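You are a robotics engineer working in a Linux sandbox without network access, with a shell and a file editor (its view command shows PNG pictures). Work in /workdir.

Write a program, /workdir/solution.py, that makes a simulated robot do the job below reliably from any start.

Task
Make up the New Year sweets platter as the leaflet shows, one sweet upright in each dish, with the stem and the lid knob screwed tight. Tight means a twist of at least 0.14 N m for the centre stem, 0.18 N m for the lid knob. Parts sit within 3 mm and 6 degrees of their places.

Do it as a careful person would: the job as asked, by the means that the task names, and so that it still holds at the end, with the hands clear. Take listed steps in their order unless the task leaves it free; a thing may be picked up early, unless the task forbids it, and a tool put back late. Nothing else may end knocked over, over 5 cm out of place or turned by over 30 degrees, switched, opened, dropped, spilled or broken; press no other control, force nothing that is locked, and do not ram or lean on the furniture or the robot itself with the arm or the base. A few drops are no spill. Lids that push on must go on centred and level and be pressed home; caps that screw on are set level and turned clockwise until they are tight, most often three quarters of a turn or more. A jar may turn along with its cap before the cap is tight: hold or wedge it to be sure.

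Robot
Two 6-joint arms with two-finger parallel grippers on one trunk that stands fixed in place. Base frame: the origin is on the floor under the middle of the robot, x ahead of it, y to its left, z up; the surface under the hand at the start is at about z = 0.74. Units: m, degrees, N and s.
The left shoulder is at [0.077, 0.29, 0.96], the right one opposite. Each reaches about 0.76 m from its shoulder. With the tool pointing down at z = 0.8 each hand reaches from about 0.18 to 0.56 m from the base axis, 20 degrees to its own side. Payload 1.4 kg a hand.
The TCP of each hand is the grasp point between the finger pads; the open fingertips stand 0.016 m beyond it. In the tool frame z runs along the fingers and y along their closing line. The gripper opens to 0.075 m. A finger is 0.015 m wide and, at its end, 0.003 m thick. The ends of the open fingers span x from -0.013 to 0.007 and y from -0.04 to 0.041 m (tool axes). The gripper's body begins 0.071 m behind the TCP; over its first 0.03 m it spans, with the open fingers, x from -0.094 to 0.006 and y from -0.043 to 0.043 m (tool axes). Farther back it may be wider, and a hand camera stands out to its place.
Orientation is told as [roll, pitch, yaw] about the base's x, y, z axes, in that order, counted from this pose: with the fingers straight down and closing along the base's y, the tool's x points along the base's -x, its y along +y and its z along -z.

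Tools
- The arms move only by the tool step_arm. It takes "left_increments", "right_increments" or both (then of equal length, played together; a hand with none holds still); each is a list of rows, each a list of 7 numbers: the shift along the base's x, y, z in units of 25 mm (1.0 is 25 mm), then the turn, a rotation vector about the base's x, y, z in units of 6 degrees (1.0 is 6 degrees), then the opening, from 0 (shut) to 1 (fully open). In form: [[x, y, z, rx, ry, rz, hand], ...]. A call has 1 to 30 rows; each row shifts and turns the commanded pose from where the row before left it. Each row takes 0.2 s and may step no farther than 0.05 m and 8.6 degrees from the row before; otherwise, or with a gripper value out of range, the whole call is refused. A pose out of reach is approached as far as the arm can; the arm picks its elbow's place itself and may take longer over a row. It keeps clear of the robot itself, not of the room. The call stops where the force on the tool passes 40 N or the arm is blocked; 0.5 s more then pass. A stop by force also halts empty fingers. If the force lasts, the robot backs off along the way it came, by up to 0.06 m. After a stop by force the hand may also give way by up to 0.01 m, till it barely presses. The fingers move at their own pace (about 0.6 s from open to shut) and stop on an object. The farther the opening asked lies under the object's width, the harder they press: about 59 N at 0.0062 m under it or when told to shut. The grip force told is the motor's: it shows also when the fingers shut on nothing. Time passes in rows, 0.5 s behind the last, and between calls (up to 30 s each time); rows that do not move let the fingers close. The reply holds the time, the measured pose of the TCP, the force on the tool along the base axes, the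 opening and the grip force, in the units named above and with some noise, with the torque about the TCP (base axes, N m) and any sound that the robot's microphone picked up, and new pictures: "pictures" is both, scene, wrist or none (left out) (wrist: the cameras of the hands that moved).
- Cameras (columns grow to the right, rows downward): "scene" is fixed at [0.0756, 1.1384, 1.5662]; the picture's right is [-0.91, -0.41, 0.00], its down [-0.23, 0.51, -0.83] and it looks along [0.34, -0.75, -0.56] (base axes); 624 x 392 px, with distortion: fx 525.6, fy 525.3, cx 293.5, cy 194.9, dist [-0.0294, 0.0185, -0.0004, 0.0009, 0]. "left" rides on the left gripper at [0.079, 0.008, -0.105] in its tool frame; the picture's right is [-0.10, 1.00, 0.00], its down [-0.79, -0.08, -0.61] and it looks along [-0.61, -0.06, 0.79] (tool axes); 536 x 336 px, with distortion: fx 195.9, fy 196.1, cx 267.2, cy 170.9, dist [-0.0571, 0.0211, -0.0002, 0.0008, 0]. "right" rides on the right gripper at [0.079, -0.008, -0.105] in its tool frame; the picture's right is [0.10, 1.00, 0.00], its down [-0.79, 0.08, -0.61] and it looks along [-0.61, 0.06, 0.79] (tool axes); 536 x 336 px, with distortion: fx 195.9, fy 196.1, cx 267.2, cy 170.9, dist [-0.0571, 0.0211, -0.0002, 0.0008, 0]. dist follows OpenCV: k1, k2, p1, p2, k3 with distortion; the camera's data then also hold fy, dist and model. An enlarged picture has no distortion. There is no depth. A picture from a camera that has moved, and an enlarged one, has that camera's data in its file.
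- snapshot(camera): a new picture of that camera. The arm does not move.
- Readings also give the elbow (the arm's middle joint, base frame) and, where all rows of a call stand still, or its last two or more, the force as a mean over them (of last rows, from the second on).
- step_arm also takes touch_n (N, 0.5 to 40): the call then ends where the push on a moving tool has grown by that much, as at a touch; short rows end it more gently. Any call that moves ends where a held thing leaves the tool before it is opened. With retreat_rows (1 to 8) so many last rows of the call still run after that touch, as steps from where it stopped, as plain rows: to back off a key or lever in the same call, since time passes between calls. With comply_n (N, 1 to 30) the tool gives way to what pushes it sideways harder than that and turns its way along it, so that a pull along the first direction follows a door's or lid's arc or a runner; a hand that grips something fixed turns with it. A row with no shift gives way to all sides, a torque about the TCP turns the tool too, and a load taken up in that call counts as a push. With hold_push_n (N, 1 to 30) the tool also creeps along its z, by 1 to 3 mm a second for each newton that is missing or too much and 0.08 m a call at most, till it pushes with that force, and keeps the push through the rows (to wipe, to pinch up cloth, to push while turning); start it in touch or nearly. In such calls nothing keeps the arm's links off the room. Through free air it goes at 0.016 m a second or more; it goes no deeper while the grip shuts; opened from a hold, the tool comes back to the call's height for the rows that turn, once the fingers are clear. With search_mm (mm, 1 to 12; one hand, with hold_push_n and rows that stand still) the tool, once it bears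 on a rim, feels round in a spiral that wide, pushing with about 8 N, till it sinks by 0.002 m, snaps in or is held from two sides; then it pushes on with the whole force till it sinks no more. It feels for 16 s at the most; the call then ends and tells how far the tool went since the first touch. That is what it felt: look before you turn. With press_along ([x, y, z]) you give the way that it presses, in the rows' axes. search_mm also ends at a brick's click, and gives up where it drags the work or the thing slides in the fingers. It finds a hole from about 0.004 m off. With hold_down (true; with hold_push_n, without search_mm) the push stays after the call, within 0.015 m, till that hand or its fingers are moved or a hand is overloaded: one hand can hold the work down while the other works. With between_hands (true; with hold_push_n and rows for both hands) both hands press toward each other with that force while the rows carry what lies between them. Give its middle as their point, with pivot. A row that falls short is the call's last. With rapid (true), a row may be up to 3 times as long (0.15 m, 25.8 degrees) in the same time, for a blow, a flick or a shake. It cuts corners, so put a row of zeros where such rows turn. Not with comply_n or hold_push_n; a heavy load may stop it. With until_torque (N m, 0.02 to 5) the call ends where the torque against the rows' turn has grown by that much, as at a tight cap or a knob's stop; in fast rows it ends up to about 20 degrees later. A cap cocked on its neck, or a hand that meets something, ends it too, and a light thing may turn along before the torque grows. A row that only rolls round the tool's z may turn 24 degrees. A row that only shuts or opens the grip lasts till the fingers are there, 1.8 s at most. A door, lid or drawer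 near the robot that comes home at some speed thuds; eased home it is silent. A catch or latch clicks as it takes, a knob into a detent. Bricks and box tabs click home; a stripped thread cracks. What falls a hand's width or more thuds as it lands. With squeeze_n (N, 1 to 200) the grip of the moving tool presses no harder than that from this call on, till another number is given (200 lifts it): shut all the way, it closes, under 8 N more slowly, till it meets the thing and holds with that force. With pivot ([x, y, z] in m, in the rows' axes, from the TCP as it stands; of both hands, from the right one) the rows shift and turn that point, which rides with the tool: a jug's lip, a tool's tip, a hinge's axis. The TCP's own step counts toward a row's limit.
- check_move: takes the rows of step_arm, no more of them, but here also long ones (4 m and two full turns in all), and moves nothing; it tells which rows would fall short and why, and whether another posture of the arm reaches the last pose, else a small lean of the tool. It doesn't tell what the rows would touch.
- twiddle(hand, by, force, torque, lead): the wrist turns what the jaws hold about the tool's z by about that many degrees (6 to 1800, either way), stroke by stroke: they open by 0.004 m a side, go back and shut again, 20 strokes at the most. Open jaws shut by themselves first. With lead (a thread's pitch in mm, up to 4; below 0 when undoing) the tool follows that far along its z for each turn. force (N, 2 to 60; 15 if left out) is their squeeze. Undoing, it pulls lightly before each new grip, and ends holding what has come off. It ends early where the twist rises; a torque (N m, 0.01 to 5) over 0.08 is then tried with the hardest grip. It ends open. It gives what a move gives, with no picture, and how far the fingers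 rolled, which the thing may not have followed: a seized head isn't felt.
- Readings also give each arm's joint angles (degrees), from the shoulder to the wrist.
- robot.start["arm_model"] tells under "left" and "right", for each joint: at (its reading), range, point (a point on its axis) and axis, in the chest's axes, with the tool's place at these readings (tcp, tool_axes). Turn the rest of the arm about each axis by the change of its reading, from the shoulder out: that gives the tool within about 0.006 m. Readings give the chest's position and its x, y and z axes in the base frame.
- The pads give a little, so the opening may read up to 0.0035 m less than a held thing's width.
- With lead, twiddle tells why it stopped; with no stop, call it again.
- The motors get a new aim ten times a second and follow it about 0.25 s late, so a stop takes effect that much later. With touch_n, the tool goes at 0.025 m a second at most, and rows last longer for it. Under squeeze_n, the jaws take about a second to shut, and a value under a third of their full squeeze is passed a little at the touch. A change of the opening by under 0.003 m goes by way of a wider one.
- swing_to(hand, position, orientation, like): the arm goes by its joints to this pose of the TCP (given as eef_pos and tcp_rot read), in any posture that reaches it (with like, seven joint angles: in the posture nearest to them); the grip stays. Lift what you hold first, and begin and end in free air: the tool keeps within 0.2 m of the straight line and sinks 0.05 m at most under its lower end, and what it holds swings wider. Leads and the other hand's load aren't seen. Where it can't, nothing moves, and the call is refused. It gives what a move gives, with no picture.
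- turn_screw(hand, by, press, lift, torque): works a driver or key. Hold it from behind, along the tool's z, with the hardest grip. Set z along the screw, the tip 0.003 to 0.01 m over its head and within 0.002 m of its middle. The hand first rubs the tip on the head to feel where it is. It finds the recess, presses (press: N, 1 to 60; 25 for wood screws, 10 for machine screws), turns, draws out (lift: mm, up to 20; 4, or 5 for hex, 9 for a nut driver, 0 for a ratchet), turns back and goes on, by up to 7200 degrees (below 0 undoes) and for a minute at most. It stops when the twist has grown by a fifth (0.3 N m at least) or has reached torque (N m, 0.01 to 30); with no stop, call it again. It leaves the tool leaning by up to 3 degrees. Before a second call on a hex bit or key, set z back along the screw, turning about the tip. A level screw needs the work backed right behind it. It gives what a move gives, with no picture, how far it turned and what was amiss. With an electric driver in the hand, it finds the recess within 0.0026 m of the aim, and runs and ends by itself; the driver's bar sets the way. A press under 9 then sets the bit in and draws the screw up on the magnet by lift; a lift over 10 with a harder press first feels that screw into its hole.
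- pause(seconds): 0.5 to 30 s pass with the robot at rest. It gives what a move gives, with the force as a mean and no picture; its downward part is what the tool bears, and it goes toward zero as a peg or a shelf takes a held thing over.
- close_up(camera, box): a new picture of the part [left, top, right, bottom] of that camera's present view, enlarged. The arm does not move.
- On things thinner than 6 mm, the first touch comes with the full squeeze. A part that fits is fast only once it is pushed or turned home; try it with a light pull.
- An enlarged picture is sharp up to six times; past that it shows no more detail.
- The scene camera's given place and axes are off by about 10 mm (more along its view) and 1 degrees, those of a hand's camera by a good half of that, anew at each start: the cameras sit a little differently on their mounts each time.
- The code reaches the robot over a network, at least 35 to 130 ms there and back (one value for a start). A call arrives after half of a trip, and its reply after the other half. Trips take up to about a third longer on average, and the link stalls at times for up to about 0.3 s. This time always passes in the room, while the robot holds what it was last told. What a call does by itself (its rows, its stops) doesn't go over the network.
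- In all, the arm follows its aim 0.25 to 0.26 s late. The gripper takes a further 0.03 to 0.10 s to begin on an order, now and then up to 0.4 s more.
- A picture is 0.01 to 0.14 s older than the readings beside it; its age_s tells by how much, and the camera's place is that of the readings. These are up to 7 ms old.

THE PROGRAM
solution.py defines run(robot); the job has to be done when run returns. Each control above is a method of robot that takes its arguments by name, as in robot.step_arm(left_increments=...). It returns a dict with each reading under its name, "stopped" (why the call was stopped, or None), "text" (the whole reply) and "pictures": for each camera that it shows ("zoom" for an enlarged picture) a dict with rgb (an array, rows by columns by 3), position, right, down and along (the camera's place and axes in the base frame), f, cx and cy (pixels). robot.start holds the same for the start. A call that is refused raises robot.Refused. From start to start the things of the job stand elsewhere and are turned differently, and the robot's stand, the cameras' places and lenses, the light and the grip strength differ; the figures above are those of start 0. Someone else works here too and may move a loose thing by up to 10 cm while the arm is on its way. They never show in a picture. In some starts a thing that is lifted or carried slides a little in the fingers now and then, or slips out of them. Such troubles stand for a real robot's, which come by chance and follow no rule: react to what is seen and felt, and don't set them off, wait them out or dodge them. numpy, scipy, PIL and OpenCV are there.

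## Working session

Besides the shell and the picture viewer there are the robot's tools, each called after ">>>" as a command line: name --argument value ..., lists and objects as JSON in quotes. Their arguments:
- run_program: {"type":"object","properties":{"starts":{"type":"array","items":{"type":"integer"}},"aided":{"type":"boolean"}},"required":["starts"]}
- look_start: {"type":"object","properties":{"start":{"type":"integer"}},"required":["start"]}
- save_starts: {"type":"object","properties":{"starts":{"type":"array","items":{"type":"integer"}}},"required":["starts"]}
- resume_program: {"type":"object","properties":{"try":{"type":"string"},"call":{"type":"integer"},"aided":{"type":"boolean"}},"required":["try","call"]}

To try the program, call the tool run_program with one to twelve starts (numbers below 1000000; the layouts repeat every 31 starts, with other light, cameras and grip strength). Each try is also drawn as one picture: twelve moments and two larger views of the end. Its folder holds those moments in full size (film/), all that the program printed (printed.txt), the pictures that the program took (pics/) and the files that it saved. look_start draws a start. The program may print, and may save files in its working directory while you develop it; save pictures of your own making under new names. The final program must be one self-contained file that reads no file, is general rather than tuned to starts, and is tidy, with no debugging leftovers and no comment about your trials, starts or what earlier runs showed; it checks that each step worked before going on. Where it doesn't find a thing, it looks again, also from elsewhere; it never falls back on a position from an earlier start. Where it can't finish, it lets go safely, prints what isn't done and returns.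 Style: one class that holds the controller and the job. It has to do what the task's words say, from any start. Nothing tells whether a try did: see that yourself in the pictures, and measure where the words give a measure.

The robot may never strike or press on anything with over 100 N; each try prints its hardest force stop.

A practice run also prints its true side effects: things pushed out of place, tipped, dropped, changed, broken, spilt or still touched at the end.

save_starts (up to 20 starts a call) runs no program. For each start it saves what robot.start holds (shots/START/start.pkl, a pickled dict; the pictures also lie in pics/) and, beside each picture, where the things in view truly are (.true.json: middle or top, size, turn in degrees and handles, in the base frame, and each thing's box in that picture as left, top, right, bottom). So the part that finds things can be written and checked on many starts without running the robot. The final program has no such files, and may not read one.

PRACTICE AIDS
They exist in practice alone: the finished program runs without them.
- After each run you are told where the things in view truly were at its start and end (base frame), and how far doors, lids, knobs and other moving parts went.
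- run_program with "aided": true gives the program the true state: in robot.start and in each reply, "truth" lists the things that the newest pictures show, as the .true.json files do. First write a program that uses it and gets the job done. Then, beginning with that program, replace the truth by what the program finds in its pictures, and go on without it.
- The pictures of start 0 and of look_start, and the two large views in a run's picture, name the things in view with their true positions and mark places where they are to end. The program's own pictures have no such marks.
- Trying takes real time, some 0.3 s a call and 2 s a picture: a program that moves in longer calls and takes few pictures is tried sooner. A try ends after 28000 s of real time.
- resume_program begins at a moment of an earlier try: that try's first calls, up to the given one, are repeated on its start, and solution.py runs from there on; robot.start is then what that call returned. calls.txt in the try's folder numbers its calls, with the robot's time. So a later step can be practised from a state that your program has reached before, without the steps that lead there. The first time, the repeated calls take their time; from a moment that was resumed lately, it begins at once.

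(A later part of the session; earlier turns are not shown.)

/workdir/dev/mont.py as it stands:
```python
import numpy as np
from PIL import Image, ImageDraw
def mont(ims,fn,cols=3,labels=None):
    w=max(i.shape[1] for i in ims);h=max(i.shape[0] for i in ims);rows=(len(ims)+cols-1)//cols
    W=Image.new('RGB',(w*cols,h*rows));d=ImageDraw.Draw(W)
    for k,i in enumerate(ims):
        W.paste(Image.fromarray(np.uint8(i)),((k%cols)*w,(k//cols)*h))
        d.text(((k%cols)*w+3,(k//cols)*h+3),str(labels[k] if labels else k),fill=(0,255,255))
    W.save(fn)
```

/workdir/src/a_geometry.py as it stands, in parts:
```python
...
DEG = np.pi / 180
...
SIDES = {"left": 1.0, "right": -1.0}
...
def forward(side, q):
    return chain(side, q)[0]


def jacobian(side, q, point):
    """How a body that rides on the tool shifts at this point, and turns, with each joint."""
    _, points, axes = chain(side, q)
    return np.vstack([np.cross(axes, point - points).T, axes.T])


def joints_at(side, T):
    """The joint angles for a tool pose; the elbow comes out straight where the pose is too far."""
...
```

```bash
cd /workdir && cat dev/motion0.py dev/mkexp.py dev/mock0.py dev/exp6.py
```

```text
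import pickle
class Job:
    def __init__(self, robot):
        self.robot, self.arms, self.log = robot, {}, []
        for side in SIDES:
            T = read_pose(robot.start, side)
            self.arms[side] = SimpleNamespace(side=side, aim=T, q=read_joints(robot.start, side), play=np.zeros(6), opening=1.0,
                                              errors=np.zeros(17), mount=inverse(T) @ camera_pose(robot.start["pictures"][side]))
        self.take(robot.start)

    def take(self, reply, tag=''):
        if "left_eef_pos" in reply:
            self.last = reply
            for arm in self.arms.values():
                q = read_joints(reply, arm.side)
                arm.play = np.clip(arm.play - (q - arm.q), -PLAY, PLAY)
                arm.q = q
        self.log.append(dict(tag=tag, r=reply, arms={s: dict(vars(a)) for s, a in self.arms.items()}))
        return reply

    def tool(self, arm):
        return true_tool(arm.side, arm.q + arm.play + GIVE * gravity_torques(arm.side, arm.q), arm.errors)

    def send(self, arm, aims, tag='', **options):
        rows, poses, T = [], [], arm.aim
        for q in aims:
            step = step_between(T, forward(arm.side, q))
            parts = int(max(np.linalg.norm(step[:3]) / 0.049, np.linalg.norm(step[3:]) / (8.5 * DEG))) + 1
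            for _ in range(parts):
                T = moved(T, step / parts)
                rows.append([*map(float, step[:3] / parts / 0.025), *map(float, step[3:] / parts / (6 * DEG)), float(arm.opening)])
                poses.append(T)
        for k in range(0, len(rows), 30):
            reply = self.robot.step_arm(**{arm.side + "_increments": rows[k:k + 30]}, **options)
            arm.aim = read_pose(reply, arm.side) if reply["stopped"] else poses[k:k + 30][-1]
            self.take(reply, tag)
            if reply["stopped"]:
                break
        return reply

    def follow(self, arm, path, rest=True, **options):
        aims, before = [], arm.q
        for q in path:
            lead = friction_lag(arm.side, q) * np.clip((q - before) * len(path) / (0.25 * DEG), -1, 1)
            aims.append(q + lead)
            before = q
        return self.send(arm, aims + ([aims[-1]] * 2 + [path[-1]] if rest else []), **options)

    def glide(self, arm, T, pace=0.02, **options):
        start = self.tool(arm)
        step = step_between(start, T)
        n = int(max(np.linalg.norm(step[:3]) / pace, np.linalg.norm(step[3:]) / (6 * DEG))) + 1
        return self.follow(arm, [readings_for(arm.side, moved(start, step * k / n), arm.errors) for k in range(1, n + 1)], **options)

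    def settle(self, arm, T, within=0.0005, tries=8):
        hist=[]
        for _ in range(tries):
            now = self.tool(arm)
            weight = 1 / np.r_[within, within, 1.5 * within, [25 * within] * 3]
            miss = step_between(now, T) * weight
            hist.append((step_between(now, T)[:3]*1e3).round(1).tolist())
            if np.abs(miss).max() < 1:
                break
            A = np.vstack([jacobian(arm.side, arm.q, forward(arm.side, arm.q)[:3, 3]) * weight[:, None], np.diag(1 / (np.array([0.25, 0.2, 0.25, 1, 1, 1]) * DEG))])
            change = np.linalg.lstsq(A, np.r_[miss, np.zeros(6)], rcond=None)[0]
            if np.abs(change).max() > 1.0 * DEG:
                self.glide(arm, T, tag='settle')
            else:
                kick = np.sign(change) * 1.35 * friction_lag(arm.side, arm.q) * (np.abs(change) > 0.04 * DEG) + 2.5 * change
                self.send(arm, [arm.q + kick, arm.q + change], tag='kick')
                self.log[-1]['change']=change; self.log[-1]['kick']=kick
        return hist

    def grip(self, arm, width, squeeze=None):
        arm.opening = min(1.0, width / 0.075)
        return self.send(arm, [arm.q] * 3, tag='grip', **({"squeeze_n": squeeze} if squeeze else {}))

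    def say(self, arm, tag, extra=''):
        r=self.last;T=self.tool(arm);s=arm.side
        print(tag,'t',r['time'],'p',(T[:3,3]*1e3).round(1),'F',r[s+'_ft_force'],'M',r[s+'_ft_torque'],'w',r[s+'_grip_width'],r[s+'_grip_force'],r['stopped'] or '',extra)
        for l in r['text'].split('\n'):
            if not l.startswith(('left','right','time','chest','picture','Picture')) and l.strip(): print('   >',l[:300])

    def truth(self, arm, name, near=None, cam=None):
        r=self.take(self.robot.snapshot(camera=cam or arm.side),'snap')
        c=[t for t in r['truth'] if t['name']==name]
        if near is not None: c.sort(key=lambda t:np.hypot(t['centre'][0]-near[0],t['centre'][1]-near[1]))
        if c: print('   truth',name,c[0]['centre'],c[0]['yaw'],c[0]['tilt'],c[0]['foot_top_z'],{k:v for k,v in c[0].items() if k not in('name','centre','size','yaw','tilt','foot_top_z')})
        return c[0] if c else None

def run(robot):
    import sys;sys.stdout=open('out.txt','w') if not hasattr(sys.stdout,'getvalue') else sys.stdout
    job=Job(robot)
    try: main(job,robot)
    finally: pickle.dump(job.log,open('log.pkl','wb'))
import sys,pickle,numpy as np
X=pickle.load(open('/workdir/tmp/X.pkl','rb'))
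px={0:0.552,3:0.447,8:0.555,12:0.485,17:0.539}
cal={px[k[0]]:{s:[round(float(v),5) for v in X[k[0],s][:17]] for s in('left','right')} for k in X}
src=''.join(open('/workdir/src/'+f).read() for f in ('a_geometry.py','b_shapes.py','c_vision.py'))+open('/workdir/dev/motion0.py').read()+'\nCAL=%r\n'%cal+open(sys.argv[1]).read()
open('/workdir/solution.py','w').write(src)
import sys;sys.path.insert(0,'/workdir/dev')
from lib import *
import runpy,json,io,contextlib
from scipy.spatial.transform import Rotation as Rot
class Robot:
    class Refused(Exception): pass
    def __init__(s,st):
        s.start=pickle.load(open(f'/workdir/shots/{st}/start.pkl','rb'));s.start['truth']=pickle.load(open(f'/workdir/runs/009_start{st}/log.pkl','rb'))[0]['r']['truth']
        s.T={h:read_pose(s.start,h) for h in SIDES};s.w={h:.075 for h in SIDES};s.t=0
    def reply(s):
        r=dict(s.start,time=round(s.t,1),stopped=None,text='')
        for h in SIDES:
            q=joints_at(h,s.T[h])
            if joint_room(q)<-0.02: print('LIMIT',h,(q/DEG).round(0),s.T[h][:3,3],file=sys.stderr)
            r[h+'_eef_pos']=s.T[h][:3,3].round(4);r[h+'_tcp_rot']=Rot.from_matrix(s.T[h][:3,:3]@DOWN).as_euler('xyz',degrees=True).round(1);r[h+'_joint angles']=np.insert(q/DEG,2,0).round(1);r[h+'_grip_width']=s.w[h]
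        return r
    def step_arm(s,**k):
        for h in SIDES:
            for row in k.get(h+'_increments',[]):
                assert np.linalg.norm(row[:3])<=2 and np.linalg.norm(row[3:6])<=8.6/6 and 0<=row[6]<=1,row
                s.T[h]=moved(s.T[h],np.r_[np.array(row[:3])*.025,np.array(row[3:6])*6*DEG]);s.w[h]=row[6]*.075;s.t+=.2
        json.dumps(k);s.t+=.6;return s.reply()
    def __getattr__(s,n): return lambda **k:(json.dumps(k),s.reply())[1]
os.chdir('/tmp')
for st in map(int,sys.argv[1:]):
    r=Robot(st)
    with contextlib.redirect_stdout(io.StringIO()): runpy.run_path('/workdir/solution.py')['run'](r)
    print(st,'ok',round(r.t))
def at(x,y,h,yaw,tilt=0): return pose([x,y,0.74+h],tool_axes(yaw*DEG,tilt*DEG))
def main(j,robot):
    tr={}
    for t in robot.start['truth']: tr.setdefault(t['name'],[]).append(t)
    px,py,_=tr['round platter'][0]['centre']
    for s in SIDES: j.arms[s].errors=np.array(CAL[px][s])
    L,R=j.arms['left'],j.arms['right']
    def pick(a,T,w,sq=25,up=0.06):
        a.opening=w/0.075
        j.glide(a,raised(T,0.07),0.035);j.glide(a,raised(T,0.03));h=j.settle(a,raised(T,0.03),0.001);j.glide(a,T,0.008);j.say(a,'down',(len(h),(step_between(T,j.tool(a))[:3]*1e3).round(1)))
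        j.grip(a,0,sq);j.grip(a,0);j.say(a,'shut')
        if up: j.glide(a,raised(T,up),0.012)
    def put(a,T,w,up=0.06):
        j.glide(a,raised(T,0.06),0.03);j.glide(a,raised(T,0.012));j.glide(a,raised(T,-0.001),0.004);j.say(a,'put',(step_between(T,j.tool(a))[:3]*1e3).round(1))
        j.grip(a,w);j.glide(a,raised(T,up),0.012)
    def screw(a,name,n,torque,by=240):
        for k in range(n):
            r=j.take(robot.twiddle(hand=a.side,by=by,force=25,torque=torque,lead=1.0),'twiddle');a.aim=read_pose(r,a.side);j.say(a,'twiddle')
            j.truth(a,name);j.truth(a,'round platter')
            if r['stopped']: break
    if px==0.552:
        j.glide(R,at(0.3,-0.35,0.22,0),0.035)
        T=at(px-0.115,py,0.007+0.016,-90);pick(L,T,0.024,30,0)
        T[0,3]-=0.075;j.glide(L,T,0.008);j.say(L,'dragged');j.grip(L,0.024);j.glide(L,raised(T,0.12),0.012);j.truth(L,'round platter')
        px,py=j.truth(L,'round platter')['centre'][:2]
        # cream dish at (0.397,0.224) yaw -10: pinch the curved wall
        d=pose([0.397,0.224,0.74],rz(80*DEG));g=pose([0.0406,0,0.008+0.016],tool_axes(-90*DEG,0))
        pick(L,d@g,0.022,30,0.04);j.truth(L,'cream petal dish',(0.397,0.224))
        seat=pose([px,py,0.744],rz(120*DEG))@pose([0.0655,0,0]);T=seat@g
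        j.glide(L,raised(T,0.04));j.glide(L,raised(T,0.014));print(j.settle(L,raised(T,0.014)));j.truth(L,'cream petal dish',seat[:2,3]);print('   seat',seat[:3,3].round(4))
        j.glide(L,raised(T,-0.002),0.004);j.say(L,'put',(step_between(T,j.tool(L))[:3]*1e3).round(1));j.grip(L,0.016);j.glide(L,raised(T,0.06),0.012);j.truth(L,'cream petal dish',seat[:2,3])
        return
    j.glide(L,at(0.25,0.35,0.22,20),0.035)
    if px==0.447:
        pick(R,at(0.679,-0.304,0.028,0,36),0.06);j.truth(R,'centre stem')
        put(R,at(0.36,-0.2,0.028,10,36),0.06);sx,sy=j.truth(R,'centre stem')['centre'][:2];lid=(0.465,-0.365);knob=(0.304,-0.416);yaw=70
    else:
        g=pose([px,py,0.74],rz(242*DEG))@pose([0.115,0,0.023],tool_axes(90*DEG,0));pick(R,g,0.024,30,0)
        g[:2,3]+=[-0.015,-0.06];j.glide(R,g,0.008);j.grip(R,0.024);j.glide(R,raised(g,0.1),0.012);px,py=j.truth(R,'round platter')['centre'][:2]
        sx,sy=0.45,-0.213;lid=(0.544,-0.369);knob=(0.352,-0.391);yaw=80
    off=0 if lid[0]<0.5 else 0.002
    pick(R,at(sx,sy,0.031,yaw),0.05);j.truth(R,'centre stem')
    T=at(px+off,py,0.031+0.024+0.003,yaw);j.glide(R,raised(T,0.03));j.glide(R,T,0.008);print(j.settle(R,T));j.truth(R,'centre stem')
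    for k in range(5):
        j.glide(R,raised(T,-0.004*(k+1)),0.002);j.say(R,'lower')
    j.truth(R,'centre stem');j.truth(R,'round platter')
    screw(R,'centre stem',4,0.25)
    j.grip(R,0.06);j.glide(R,raised(j.tool(R),0.08),0.012);j.truth(R,'centre stem')
    if off: return
    pick(R,at(*lid,0.041+0.016,20),0.05,40,0.075);j.truth(R,'platter lid')
    T=at(px,py,0.041+0.016+0.047,100);j.glide(R,raised(T,0.012));j.glide(R,T,0.008);print(j.settle(R,T));j.truth(R,'platter lid')
    for k in range(5):
        j.glide(R,raised(T,-0.007*(k+1)),0.002);j.say(R,'lower')
    j.grip(R,0.05);j.glide(R,raised(j.tool(R),0.08),0.012);j.truth(R,'platter lid')
    pick(R,at(*knob,0.004+0.016,-10),0.045,25,0.11);j.truth(R,'lid knob')
    T=at(px,py,0.02+0.083,100);j.glide(R,raised(T,0.012));j.glide(R,T,0.008);print(j.settle(R,T));j.truth(R,'lid knob')
    for k in range(5):
        j.glide(R,raised(T,-0.004*(k+1)),0.002);j.say(R,'lower')
    j.truth(R,'lid knob')
    screw(R,'lid knob',4,0.3)
    j.grip(R,0.06);j.glide(R,raised(j.tool(R),0.08),0.012);j.truth(R,'lid knob')
```

View /workdir/start0/pics/000_scene.png

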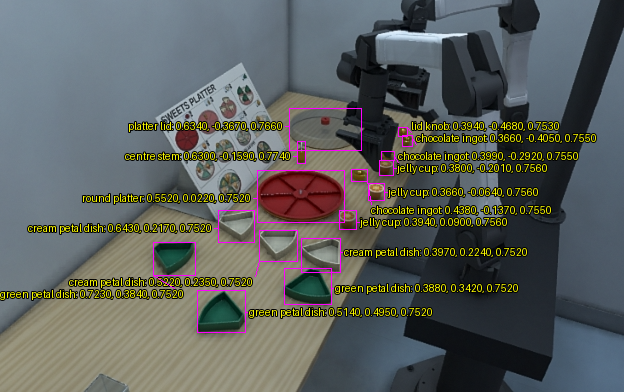

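```bash
cd /workdir && ls runs && cat runs/012_start3/out.txt | cut -c1-260 | head -70; python3 - <<'E'
import pickle
for st in (0,3,8,12,17):
    tr=pickle.load(open(f'runs/009_start{st}/log.pkl','rb'))[0]['r']['truth']
    print(st,[(t['name'].split()[0][:5]+t['name'].split()[-1][:3],*t['centre'][:2],t['yaw']) for t in tr])
E
```

```text
002_start0
003_start0
004_start0
004_start3
004_start5
005_start3
006_start0
006_start5
007_start5
008_start5
008_start8
009_start0
009_start12
009_start17
009_start3
009_start8
011_start0
011_start12
011_start3
012_start0
012_start12
012_start3
down t 15.3 p [ 677.8 -305.   767.8] F [4.1, 0.0, 0.2] M [0.02, 0.06, 0.01] w 0.0602 0.0  (5, array([-1.2, -1. , -0.2]))
shut t 17.9 p [ 677.3 -305.   767.2] F [0.1, -0.5, -0.3] M [-0.02, -0.02, -0.01] w 0.0228 22.3  
   truth centre stem [0.676, -0.306, 0.827] 111.0 0 [0.793, 0.861] {}
put t 28.2 p [ 357.6 -201.1  767.6] F [-1.1, -1.0, 1.4] M [-0.01, -0.01, 0.0] w 0.0226 21.8  [-2.4 -1.1 -0.4]
   truth centre stem [0.357, -0.202, 0.774] 121.0 0 [0.74, 0.808] {}
down t 40.9 p [ 355.9 -203.3  772.9] F [-0.2, -0.3, -0.3] M [0.03, 0.04, -0.01] w 0.0498 0.2  (2, array([-1.1, -1.3,  1.9]))
shut t 43.4 p [ 355.9 -203.3  772.9] F [-0.5, -0.9, 0.2] M [0.0, -0.02, -0.01] w 0.0243 21.8  
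   truth centre stem [0.358, -0.201, 0.831] 122.0 0 [0.797, 0.865] {}
[[0.6, 3.7, 1.1], [0.2, 0.9, 1.4], [-0.1, -0.1, 0.8], [-1.3, -1.1, -0.5], [0.8, 0.6, 1.7], [-0.3, -0.1, 0.7]]
   truth centre stem [0.448, -0.029, 0.799] 122.0 0 [0.765, 0.833] {}
lower t 58.4 p [447.4 -30.8 795.4] F [4.1, 3.3, 2.6] M [0.02, -0.02, -0.01] w 0.0243 21.8  
lower t 60.2 p [447.3 -30.9 794.9] F [4.6, 3.9, 3.0] M [-0.06, 0.09, 0.0] w 0.0243 21.4  
lower t 62.5 p [447.2 -31.  794.7] F [4.0, 2.8, 4.7] M [-0.02, 0.03, 0.02] w 0.0243 21.1  
lower t 65.2 p [447.5 -31.  794.6] F [5.1, 3.9, 6.4] M [0.02, 0.06, 0.02] w 0.0243 21.6  
lower t 68.3 p [447.4 -31.1 794.1] F [0.7, 0.8, 6.0] M [-0.02, 0.06, 0.01] w 0.0243 21.6  
   truth centre stem [0.448, -0.029, 0.798] 122.0 0 [0.764, 0.832] {}
   truth round platter [0.447, -0.031, 0.752] -91.0 0 [0.74, 0.764] {}
twiddle t 89.5 p [452.  -28.1 787. ] F [0.3, 1.3, 0.9] M [0.0, 0.02, -0.01] w 0.0002 33.0 the grip shut on nothing 
   > fingers rolled: 140.0
   > strokes: 2
   > stopped: the grip shut on nothing
   truth centre stem [0.477, -0.075, 0.759] 41.0 99 [0.74, 0.778] {}
   truth round platter [0.447, -0.031, 0.752] -91.0 0 [0.74, 0.764] {}
   truth centre stem [0.477, -0.075, 0.759] 41.0 99 [0.74, 0.778] {}
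down t 109.6 p [ 463.2 -365.1  795.1] F [2.1, -0.6, 1.0] M [-0.03, 0.0, -0.02] w 0.0497 0.2  (8, array([-1.8, -0.1, -1.9]))
shut t 112.1 p [ 463.4 -365.1  794.6] F [-0.8, 0.9, 1.0] M [-0.01, -0.02, 0.02] w 0.0277 34.8  
   truth platter lid [0.466, -0.363, 0.829] -92.0 1 [0.801, 0.858] {}
[[1.1, 1.5, 4.4], [1.1, 1.3, 4.4], [1.4, 0.5, 4.5], [1.8, -0.1, 4.5], [1.8, -0.1, 4.5], [1.6, 0.1, 4.5], [1.6, 0.2, 4.2], [2.5, 1.1, 5.6]]
   truth platter lid [0.442, -0.031, 0.806] -12.0 1 [0.778, 0.834] {}
lower t 131.5 p [447.3 -29.7 834.5] F [2.1, 2.6, -1.2] M [-0.05, -0.03, 0.01] w 0.0278 33.4  
lower t 133.4 p [441.8 -34.4 817.5] F [-2.0, -0.8, -3.7] M [-0.02, -0.03, -0.03] w 0.0278 33.5  
lower t 135.7 p [446.7 -30.3 817.6] F [1.3, 0.7, -1.4] M [-0.04, -0.04, -0.01] w 0.0278 33.3  
lower t 137.1 p [445.5 -31.7 813.1] F [-1.8, -1.2, -0.8] M [-0.1, -0.07, 0.04] w 0.0278 33.4  
lower t 139.0 p [446.9 -31.8 811.2] F [-2.1, -1.0, 1.2] M [-0.02, -0.14, -0.01] w 0.0274 33.5  
   truth platter lid [0.446, -0.03, 0.782] -12.0 0 [0.756, 0.807] {}
down t 152.3 p [ 301.8 -414.8  758.6] F [-0.7, 0.4, -0.3] M [0.02, 0.04, -0.01] w 0.0443 0.0  (1, array([-2.2,  1.2, -1.4]))
shut t 154.8 p [ 301.6 -415.2  758.5] F [0.6, 0.4, 1.5] M [0.02, 0.03, -0.03] w 0.0 44.6  
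   truth lid knob [0.238, -0.373, 0.753] -172.0 0 [0.74, 0.765] {}
[[1.1, 4.3, 3.5], [-1.2, 1.2, 3.9], [-1.1, 1.0, 3.9], [-0.1, 0.7, 3.6], [0.3, 1.0, 3.9], [0.3, 1.0, 3.9], [0.2, 0.9, 3.8], [0.0, 1.1, 3.7]]
   truth lid knob [0.238, -0.373, 0.753] -172.0 0 [0.74, 0.765] {}
lower t 175.8 p [447.6 -31.1 837.2] F [-0.8, -0.8, 0.2] M [0.02, 0.04, 0.03] w 0.0 44.0  
lower t 177.5 p [446.9 -31.8 833.2] F [0.7, 1.1, -0.3] M [-0.02, 0.04, 0.02] w 0.0 44.6  
lower t 179.2 p [447.8 -31.  831.3] F [0.4, 0.7, 0.1] M [-0.03, 0.04, 0.04] w 0.0 44.4  
lower t 181.1 p [447.  -31.7 826.2] F [1.9, 2.0, 0.4] M [-0.01, 0.0, 0.02] w 0.0 44.4  
lower t 182.8 p [448.5 -30.4 824.1] F [0.7, 1.5, 1.8] M [-0.02, 0.05, -0.01] w 0.0 44.1  
   truth lid knob [0.238, -0.373, 0.753] -172.0 0 [0.74, 0.765] {}
twiddle t 185.1 p [448.5 -30.4 824.1] F [2.4, 1.7, 1.3] M [-0.04, 0.0, -0.05] w 0.0 43.9 the jaws are shut, and hold nothing 
   > fingers rolled: 0.0
   > strokes: 0
   > stopped: the jaws are shut, and hold nothing
   truth lid knob [0.238, -0.373, 0.753] -172.0 0 [0.74, 0.765] {}
   truth round platter [0.447, -0.031, 0.752] -91.0 0 [0.74, 0.764] {}
   truth lid knob [0.238, -0.373, 0.753] -172.0 0 [0.74, 0.765] {}
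0 [('roundpla', 0.552, 0.022, -90.0), ('creamdis', 0.397, 0.224, -10.0), ('jellycup', 0.394, 0.09, -176.0), ('greendis', 0.388, 0.342, 10.0), ('chocoing', 0.438, -0.137, 2.0), ('creamdis', 0.522, 0.235, 85.0), ('jellycup', 0.366, -0.064, -170.0), ('greendis', 0.514, 0.495, -90.0), ('chocoing', 0.366, -0.405, 99.0), ('creamdis', 0.643, 0.217, 102.0), ('jellycup', 0.38, -0.201, 128.0), ('greendis', 0.723, 0.384, 88.0), ('chocoing', 0.399, -0.292, 160.0), ('plattlid', 0.634, -0.367, -165.0), ('centrste', 0.63, -0.159, -93.0), ('lidkno', 0.394, -0.468, -107.0)]
3 [('roundpla', 0.447, -0.031, -91.0), ('creamdis', 0.302, 0.204, 179.0), ('jellycup', 0.261, 0.049, -29.0), ('greendis', 0.285, 0.341, 166.0), ('chocoing', 0.248, -0.042, -91.0), ('creamdis', 0.447, 0.21, 90.0), ('jellycup', 0.261, -0.178, -152.0), ('greendis', 0.418, 0.355, 90.0), ('chocoing', 0.333, -0.544, -76.0), ('creamdis', 0.555, 0.175, 90.0), ('jellycup', 0.28, -0.272, -127.0), ('greendis', 0.575, 0.365, 139.0), ('chocoing', 0.294, -0.358, 21.0), ('plattlid', 0.465, -0.365, -90.0), ('centrste', 0.679, -0.304, 123.0), ('lidkno', 0.304, -0.416, 174.0)]
8 [('roundpla', 0.555, 0.06, -90.0), ('creamdis', 0.404, 0.273, -28.0), ('jellycup', 0.381, 0.156, 19.0), ('greendis', 0.39, 0.416, -92.0), ('chocoing', 0.376, 0.079, -130.0), ('creamdis', 0.538, 0.283, 85.0), ('jellycup', 0.368, -0.049, 22.0), ('greendis', 0.518, 0.426, 129.0), ('chocoing', 0.584, -0.115, 172.0), ('creamdis', 0.654, 0.343, -179.0), ('jellycup', 0.39, -0.462, 60.0), ('greendis', 0.695, 0.505, -38.0), ('chocoing', 0.357, -0.371, 58.0), ('plattlid', 0.605, -0.345, -133.0), ('centrste', 0.662, -0.117, -110.0), ('lidkno', 0.441, -0.13, 46.0)]
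12 [('roundpla', 0.485, 0.024, -88.0), ('creamdis', 0.304, 0.271, -80.0), ('jellycup', 0.307, 0.114, -2.0), ('greendis', 0.358, 0.44, -178.0), ('chocoing', 0.313, -0.137, -73.0), ('creamdis', 0.457, 0.231, -69.0), ('jellycup', 0.32, 0.017, 3.0), ('greendis', 0.509, 0.395, -103.0), ('chocoing', 0.515, -0.175, -122.0), ('creamdis', 0.605, 0.225, 90.0), ('jellycup', 0.294, -0.251, 59.0), ('greendis', 0.7, 0.416, 86.0), ('chocoing', 0.276, -0.327, 118.0), ('plattlid', 0.544, -0.369, -2.0), ('centrste', 0.45, -0.213, -143.0), ('lidkno', 0.352, -0.391, 128.0)]
17 [('roundpla', 0.539, 0.094, -96.0), ('creamdis', 0.402, 0.3, 177.0), ('jellycup', 0.532, 0.453, 28.0), ('greendis', 0.418, 0.43, -119.0), ('chocoing', 0.359, 0.065, -44.0), ('creamdis', 0.55, 0.321, 96.0), ('jellycup', 0.353, -0.014, 60.0), ('greendis', 0.517, 0.573, 155.0), ('chocoing', 0.52, -0.082, -17.0), ('creamdis', 0.655, 0.325, 90.0), ('jellycup', 0.605, -0.083, -127.0), ('greendis', 0.735, 0.542, -136.0), ('chocoing', 0.388, -0.204, -156.0), ('plattlid', 0.583, -0.339, 3.0), ('centrste', 0.676, -0.144, 52.0), ('lidkno', 0.418, -0.366, -41.0)]
```

```bash
cd /workdir && cat > tmp/w1.py <<'E'
import sys;sys.path.insert(0,'dev')
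from lib import *
D=[]
for f in glob.glob('runs/012_*/log.pkl')+glob.glob('runs/011_*/log.pkl'):
    L=pickle.load(open(f,'rb'))
    for e in L:
        r=e['r']
        if 'left_eef_pos' not in r or r['stopped'] or e['tag'] in('twiddle',): continue
        for s in SIDES:
            a=e['arms'][s];q=a['q'];qa=joints_at(s,a['aim']);T=forward(s,q)
            tau=-jacobian(s,q,T[:3,3]).T@np.r_[r[s+'_ft_force'],r[s+'_ft_torque']]
            D.append((qa-q,tau))
d=np.array([x[0] for x in D]);t=np.array([x[1] for x in D]);print(len(d))
ok=abs(d).max(1)<0.08
for j in range(6):
    m=ok&(abs(d[:,j])>0.002)
    k=np.polyfit(d[m,j],t[m,j],1);print(j,m.sum(),k,np.std(t[m,j]-np.polyval(k,d[m,j])),np.corrcoef(d[m,j],t[m,j])[0,1],np.std(d[m,j])/DEG)
E
python3 tmp/w1.py; cat tmp/u11.py | head -20; cat runs/012_start12/out.txt | cut -c1-200 | tail -22
```

```text
370
0 166 [27.8826 -0.0869] 0.1592046502546328 0.29793633427588856 0.10210638240033472
1 256 [34.9321  0.0254] 0.5874176184360768 0.32990007081098116 0.33670337394742006
2 170 [36.5148  0.1027] 0.7898524988049521 0.31947506467710113 0.41784436827789395
3 191 [6.0193 0.0176] 0.5408549431671962 0.10449940244462577 0.5409459342201994
4 128 [ 3.6348 -0.0103] 0.10213252631268199 0.16403635785070117 0.26770971344939837
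5 140 [ 3.759  -0.0109] 0.05787778957073099 0.34930485141622075 0.3288678706497685
import sys;sys.path.insert(0,'dev')
from lib import *
for st in (0,3,8,12,17):
    L=pickle.load(open(f'runs/009_start{st}/log.pkl','rb'))
    for side in SIDES:
        A=[];B=[]
        for e in L:
            if e['tag']=='view' and side in e['r']['pictures']:
                r=e['r'];q=read_joints(r,side);J=jacobian(side,q,forward(side,q)[:3,3])
                A.append(joints_at(side,e['cmd'][side])-q);B.append(-J.T@np.r_[r[side+'_ft_force'],r[side+'_ft_torque']])
        A=np.array(A);B=np.array(B);P=np.array([np.polyfit(A[:,j],B[:,j],1) for j in range(6)])
        print(st,side[0],P[:,0].round(1),P[:,1].round(2),np.std(B-A*P[:,0],0).round(2))
down t 17.1 p [429.7 -78.  763.4] F [-0.5, 0.8, 0.1] M [0.02, 0.02, 0.0] w 0.0237 0.0  (8, array([-1.3, -0.4,  0.4]))
shut t 19.8 p [431.8 -75.4 763.4] F [-0.2, -0.2, 0.6] M [-0.04, 0.08, 0.02] w 0.0098 29.8  
   truth round platter [0.471, -0.031, 0.752] -88.0 0 [0.74, 0.764] {}
down t 44.6 p [ 448.4 -212.1  770.4] F [0.1, 0.9, 0.5] M [0.0, 0.0, -0.02] w 0.05 0.0  (8, array([-1.6,  0.9, -0.6]))
shut t 47.1 p [ 448.4 -212.1  770.3] F [1.2, 1.0, 0.1] M [0.01, -0.03, 0.0] w 0.0241 24.2  
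   truth centre stem [0.446, -0.213, 0.832] -143.0 0 [0.798, 0.866] {}
[[6.1, 5.3, 2.0], [-0.9, -0.1, 3.4], [0.4, 0.3, 5.1], [0.1, 0.4, 4.0], [1.6, 0.8, 3.8], [1.3, 0.5, 3.1], [1.3, 0.6, 3.1], [2.0, 1.1, 3.5]]
   truth centre stem [0.47, -0.032, 0.798] -143.0 0 [0.764, 0.832] {}
lower t 65.5 p [472.9 -30.7 794.2] F [2.1, 1.5, 0.0] M [-0.03, 0.03, 0.04] w 0.0241 24.6  
lower t 67.3 p [473.  -30.7 787.5] F [-2.0, -1.8, -0.1] M [-0.04, 0.02, 0.01] w 0.0241 23.7  
lower t 68.8 p [473.6 -30.2 786.9] F [0.9, 0.0, 0.4] M [-0.03, 0.01, -0.02] w 0.0241 24.7  
lower t 70.6 p [472.6 -31.  785.3] F [-4.2, -3.1, 0.2] M [-0.05, 0.01, 0.03] w 0.0241 24.0  
lower t 72.7 p [472.9 -30.8 785. ] F [-3.6, -1.8, 2.5] M [-0.05, 0.04, 0.01] w 0.0241 24.0  
   truth centre stem [0.47, -0.031, 0.79] -143.0 0 [0.756, 0.824] {}
   truth round platter [0.47, -0.031, 0.752] -88.0 0 [0.74, 0.764] {}
twiddle t 103.1 p [472.4 -24.9 773. ] F [4.8, 3.5, -0.2] M [0.02, -0.02, 0.06] w 0.0232 22.2 the arm has no room for the strokes 
   > fingers rolled: 143.0
   > strokes: 5
   > stopped: the arm has no room for the strokes
   truth centre stem [0.472, -0.031, 0.79] 90.0 0 [0.756, 0.824] {}
   truth round platter [0.472, -0.031, 0.752] -88.0 0 [0.74, 0.764] {}
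   truth centre stem [0.472, -0.031, 0.79] 90.0 0 [0.756, 0.824] {}
```

```bash
cd /workdir && python3 tmp/u11.py | head -4; cat > tmp/w2.py <<'E'
import sys;sys.path.insert(0,'dev')
from lib import *
L=pickle.load(open('runs/012_start3/log.pkl','rb'))
s='right'
for e in L[16:46]:
    r=e['r']
    if 'left_eef_pos' not in r: continue
    a=e['arms'][s];q=a['q'];qa=joints_at(s,a['aim']);T=forward(s,q)
    tau=-jacobian(s,q,T[:3,3]).T@np.r_[r[s+'_ft_force'],r[s+'_ft_torque']]
    print(e['tag'][:5].ljust(5),r['time'],((qa-q)/DEG).round(2),tau.round(2),r[s+'_ft_force'],r[s+'_ft_torque'])
E
python3 tmp/w2.py
```

```text
0 l [ 34.8 -24.3  94.5 -31.6  -0.7   3. ] [ 0.04 -0.31 -0.11 -0.31 -0.01  0.01] [0.29 0.53 0.64 1.18 0.13 0.15]
0 r [ 31.8 -26.3  91.6 -29.2  -3.5   2.8] [-0.07 -0.21 -0.29 -0.25  0.   -0.01] [0.38 0.44 0.48 1.08 0.16 0.13]
3 l [ 29.8 -19.9  75.7 -38.9   1.5   5.7] [ 0.04 -0.1   0.45  0.12  0.01 -0.01] [0.28 0.49 0.63 0.75 0.17 0.14]
3 r [ 20.1 -16.2  88.5 -21.9  -0.2   7.6] [ 0.08 -0.05  0.26 -0.   -0.03  0.02] [0.32 0.53 0.47 0.96 0.17 0.13]
grip  29.5 [-0.09  0.05 -0.02 -0.02 -0.08 -0.03] [ 0.16  0.03 -0.23 -0.11 -0.09  0.01] [-0.6, -0.7, 0.6] [0.01, 0.0, -0.01]
      32.0 [-0.04 -0.09 -0.24  0.4  -0.06  0.05] [ 0.04 -0.45 -0.42 -0.14  0.   -0.  ] [0.1, -0.1, -1.6] [0.01, -0.02, 0.0]
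      35.8 [ 0.21  0.18 -0.3   0.18  0.29 -0.09] [ 0.43 -0.43 -0.38 -0.03 -0.12  0.  ] [0.2, -1.3, -1.4] [0.05, 0.0, -0.02]
      37.7 [ 0.2   0.19 -0.51  0.01  0.13 -0.04] [ 0.29 -0.31 -0.7  -0.42 -0.09 -0.07] [-1.3, -1.3, -0.1] [0.01, 0.01, -0.03]
kick  38.8 [ 0.08 -0.01 -0.02  0.05  0.11 -0.05] [-0.04 -0.24 -0.2  -0.01  0.05 -0.03] [-0.3, 0.1, -0.8] [0.0, -0.03, -0.02]
      40.9 [ 0.03  0.19  0.04 -0.62  0.05  0.03] [ 0.08 -0.17 -0.2  -0.09  0.02 -0.01] [-0.2, -0.3, -0.3] [0.03, 0.04, -0.01]
grip  42.1 [-0.   -0.    0.   -0.09 -0.03 -0.  ] [ 0.28 -0.1  -0.31 -0.2  -0.17  0.01] [-0.4, -1.1, 0.2] [-0.02, -0.01, 0.01]
grip  43.4 [ 0.    0.01  0.01 -0.   -0.    0.  ] [ 0.23 -0.08 -0.29 -0.19 -0.12 -0.02] [-0.5, -0.9, 0.2] [0.0, -0.02, -0.01]
      45.7 [ 0.03 -0.13 -0.2   0.28  0.02  0.03] [ 0.3  -0.16 -0.41 -0.22 -0.16  0.02] [-0.6, -1.3, -0.2] [0.0, -0.04, 0.03]
      49.1 [ 0.16  0.55 -1.41  0.72  0.06  0.38] [ 0.03 -1.54 -2.19 -1.74  0.11 -0.16] [-6.2, -4.5, -1.3] [0.06, -0.03, 0.04]
      51.2 [ 0.13 -0.06 -0.43 -0.17  0.07  0.13] [-0.08 -0.02 -0.46 -0.54  0.03 -0.07] [-2.0, -1.2, 0.7] [0.02, -0.03, 0.0]
kick  52.2 [-0.04 -0.1  -0.04  0.04 -0.25  0.  ] [ 0.5   0.23  0.2   0.11 -0.16  0.06] [1.0, -0.6, 0.3] [0.04, 0.0, 0.01]
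kick  53.3 [-0.01 -0.13  0.11 -0.09 -0.12 -0.11] [ 0.21 -1.55 -2.31 -1.83 -0.01 -0.17] [-6.1, -4.9, -0.7] [0.0, -0.04, 0.02]
kick  54.4 [ 0.02 -0.03  0.29  0.17  0.03 -0.05] [-0.08  0.03  0.36  0.42 -0.    0.08] [1.4, 1.1, -0.5] [-0.03, 0.01, 0.04]
kick  55.5 [ 0.05 -0.3   0.07 -0.21  0.03 -0.02] [ 0.35 -0.22 -0.84 -0.89 -0.09 -0.09] [-2.6, -2.7, 0.8] [0.03, -0.01, -0.02]
kick  56.5 [ 0.   -0.07  0.16  0.05  0.01 -0.05] [ 0.22 -0.65 -0.62 -0.34 -0.05  0.02] [-0.9, -1.3, -0.9] [0.0, 0.0, 0.04]
      58.4 [-0.07  0.12  0.24 -0.16 -0.05 -0.13] [-0.15  2.06  2.07  1.21 -0.06  0.12] [4.1, 3.3, 2.6] [0.02, -0.02, -0.01]
      60.2 [ 0.01  0.48  0.36 -0.58 -0.04 -0.14] [-0.26  2.24  2.24  1.25 -0.04  0.15] [4.6, 3.9, 3.0] [-0.06, 0.09, 0.0]
      62.5 [ 0.01  0.75  0.7  -1.21 -0.04 -0.14] [-0.01  2.89  2.36  0.99 -0.17  0.16] [4.0, 2.8, 4.7] [-0.02, 0.03, 0.02]
      65.2 [-0.04  1.02  1.05 -1.78 -0.13 -0.12] [-0.14  3.92  3.17  1.31 -0.14  0.19] [5.1, 3.9, 6.4] [0.02, 0.06, 0.02]
      68.3 [-0.04  1.42  1.12 -2.2  -0.1  -0.12] [-0.13  2.84  1.55  0.01 -0.11  0.04] [0.7, 0.8, 6.0] [-0.02, 0.06, 0.01]
twidd 89.5 [   8.4    11.05  -19.26    8.59   -0.03 -124.03] [-0.42  0.55  0.5   0.21  0.21 -0.05] [0.3, 1.3, 0.9] [0.0, 0.02, -0.01]
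grip  91.5 [ 0.02 -0.01 -0.01  0.    0.   -0.03] [-0.15 -0.25 -0.6  -0.47  0.06  0.06] [-1.8, -0.8, 0.2] [0.01, 0.01, -0.03]
```

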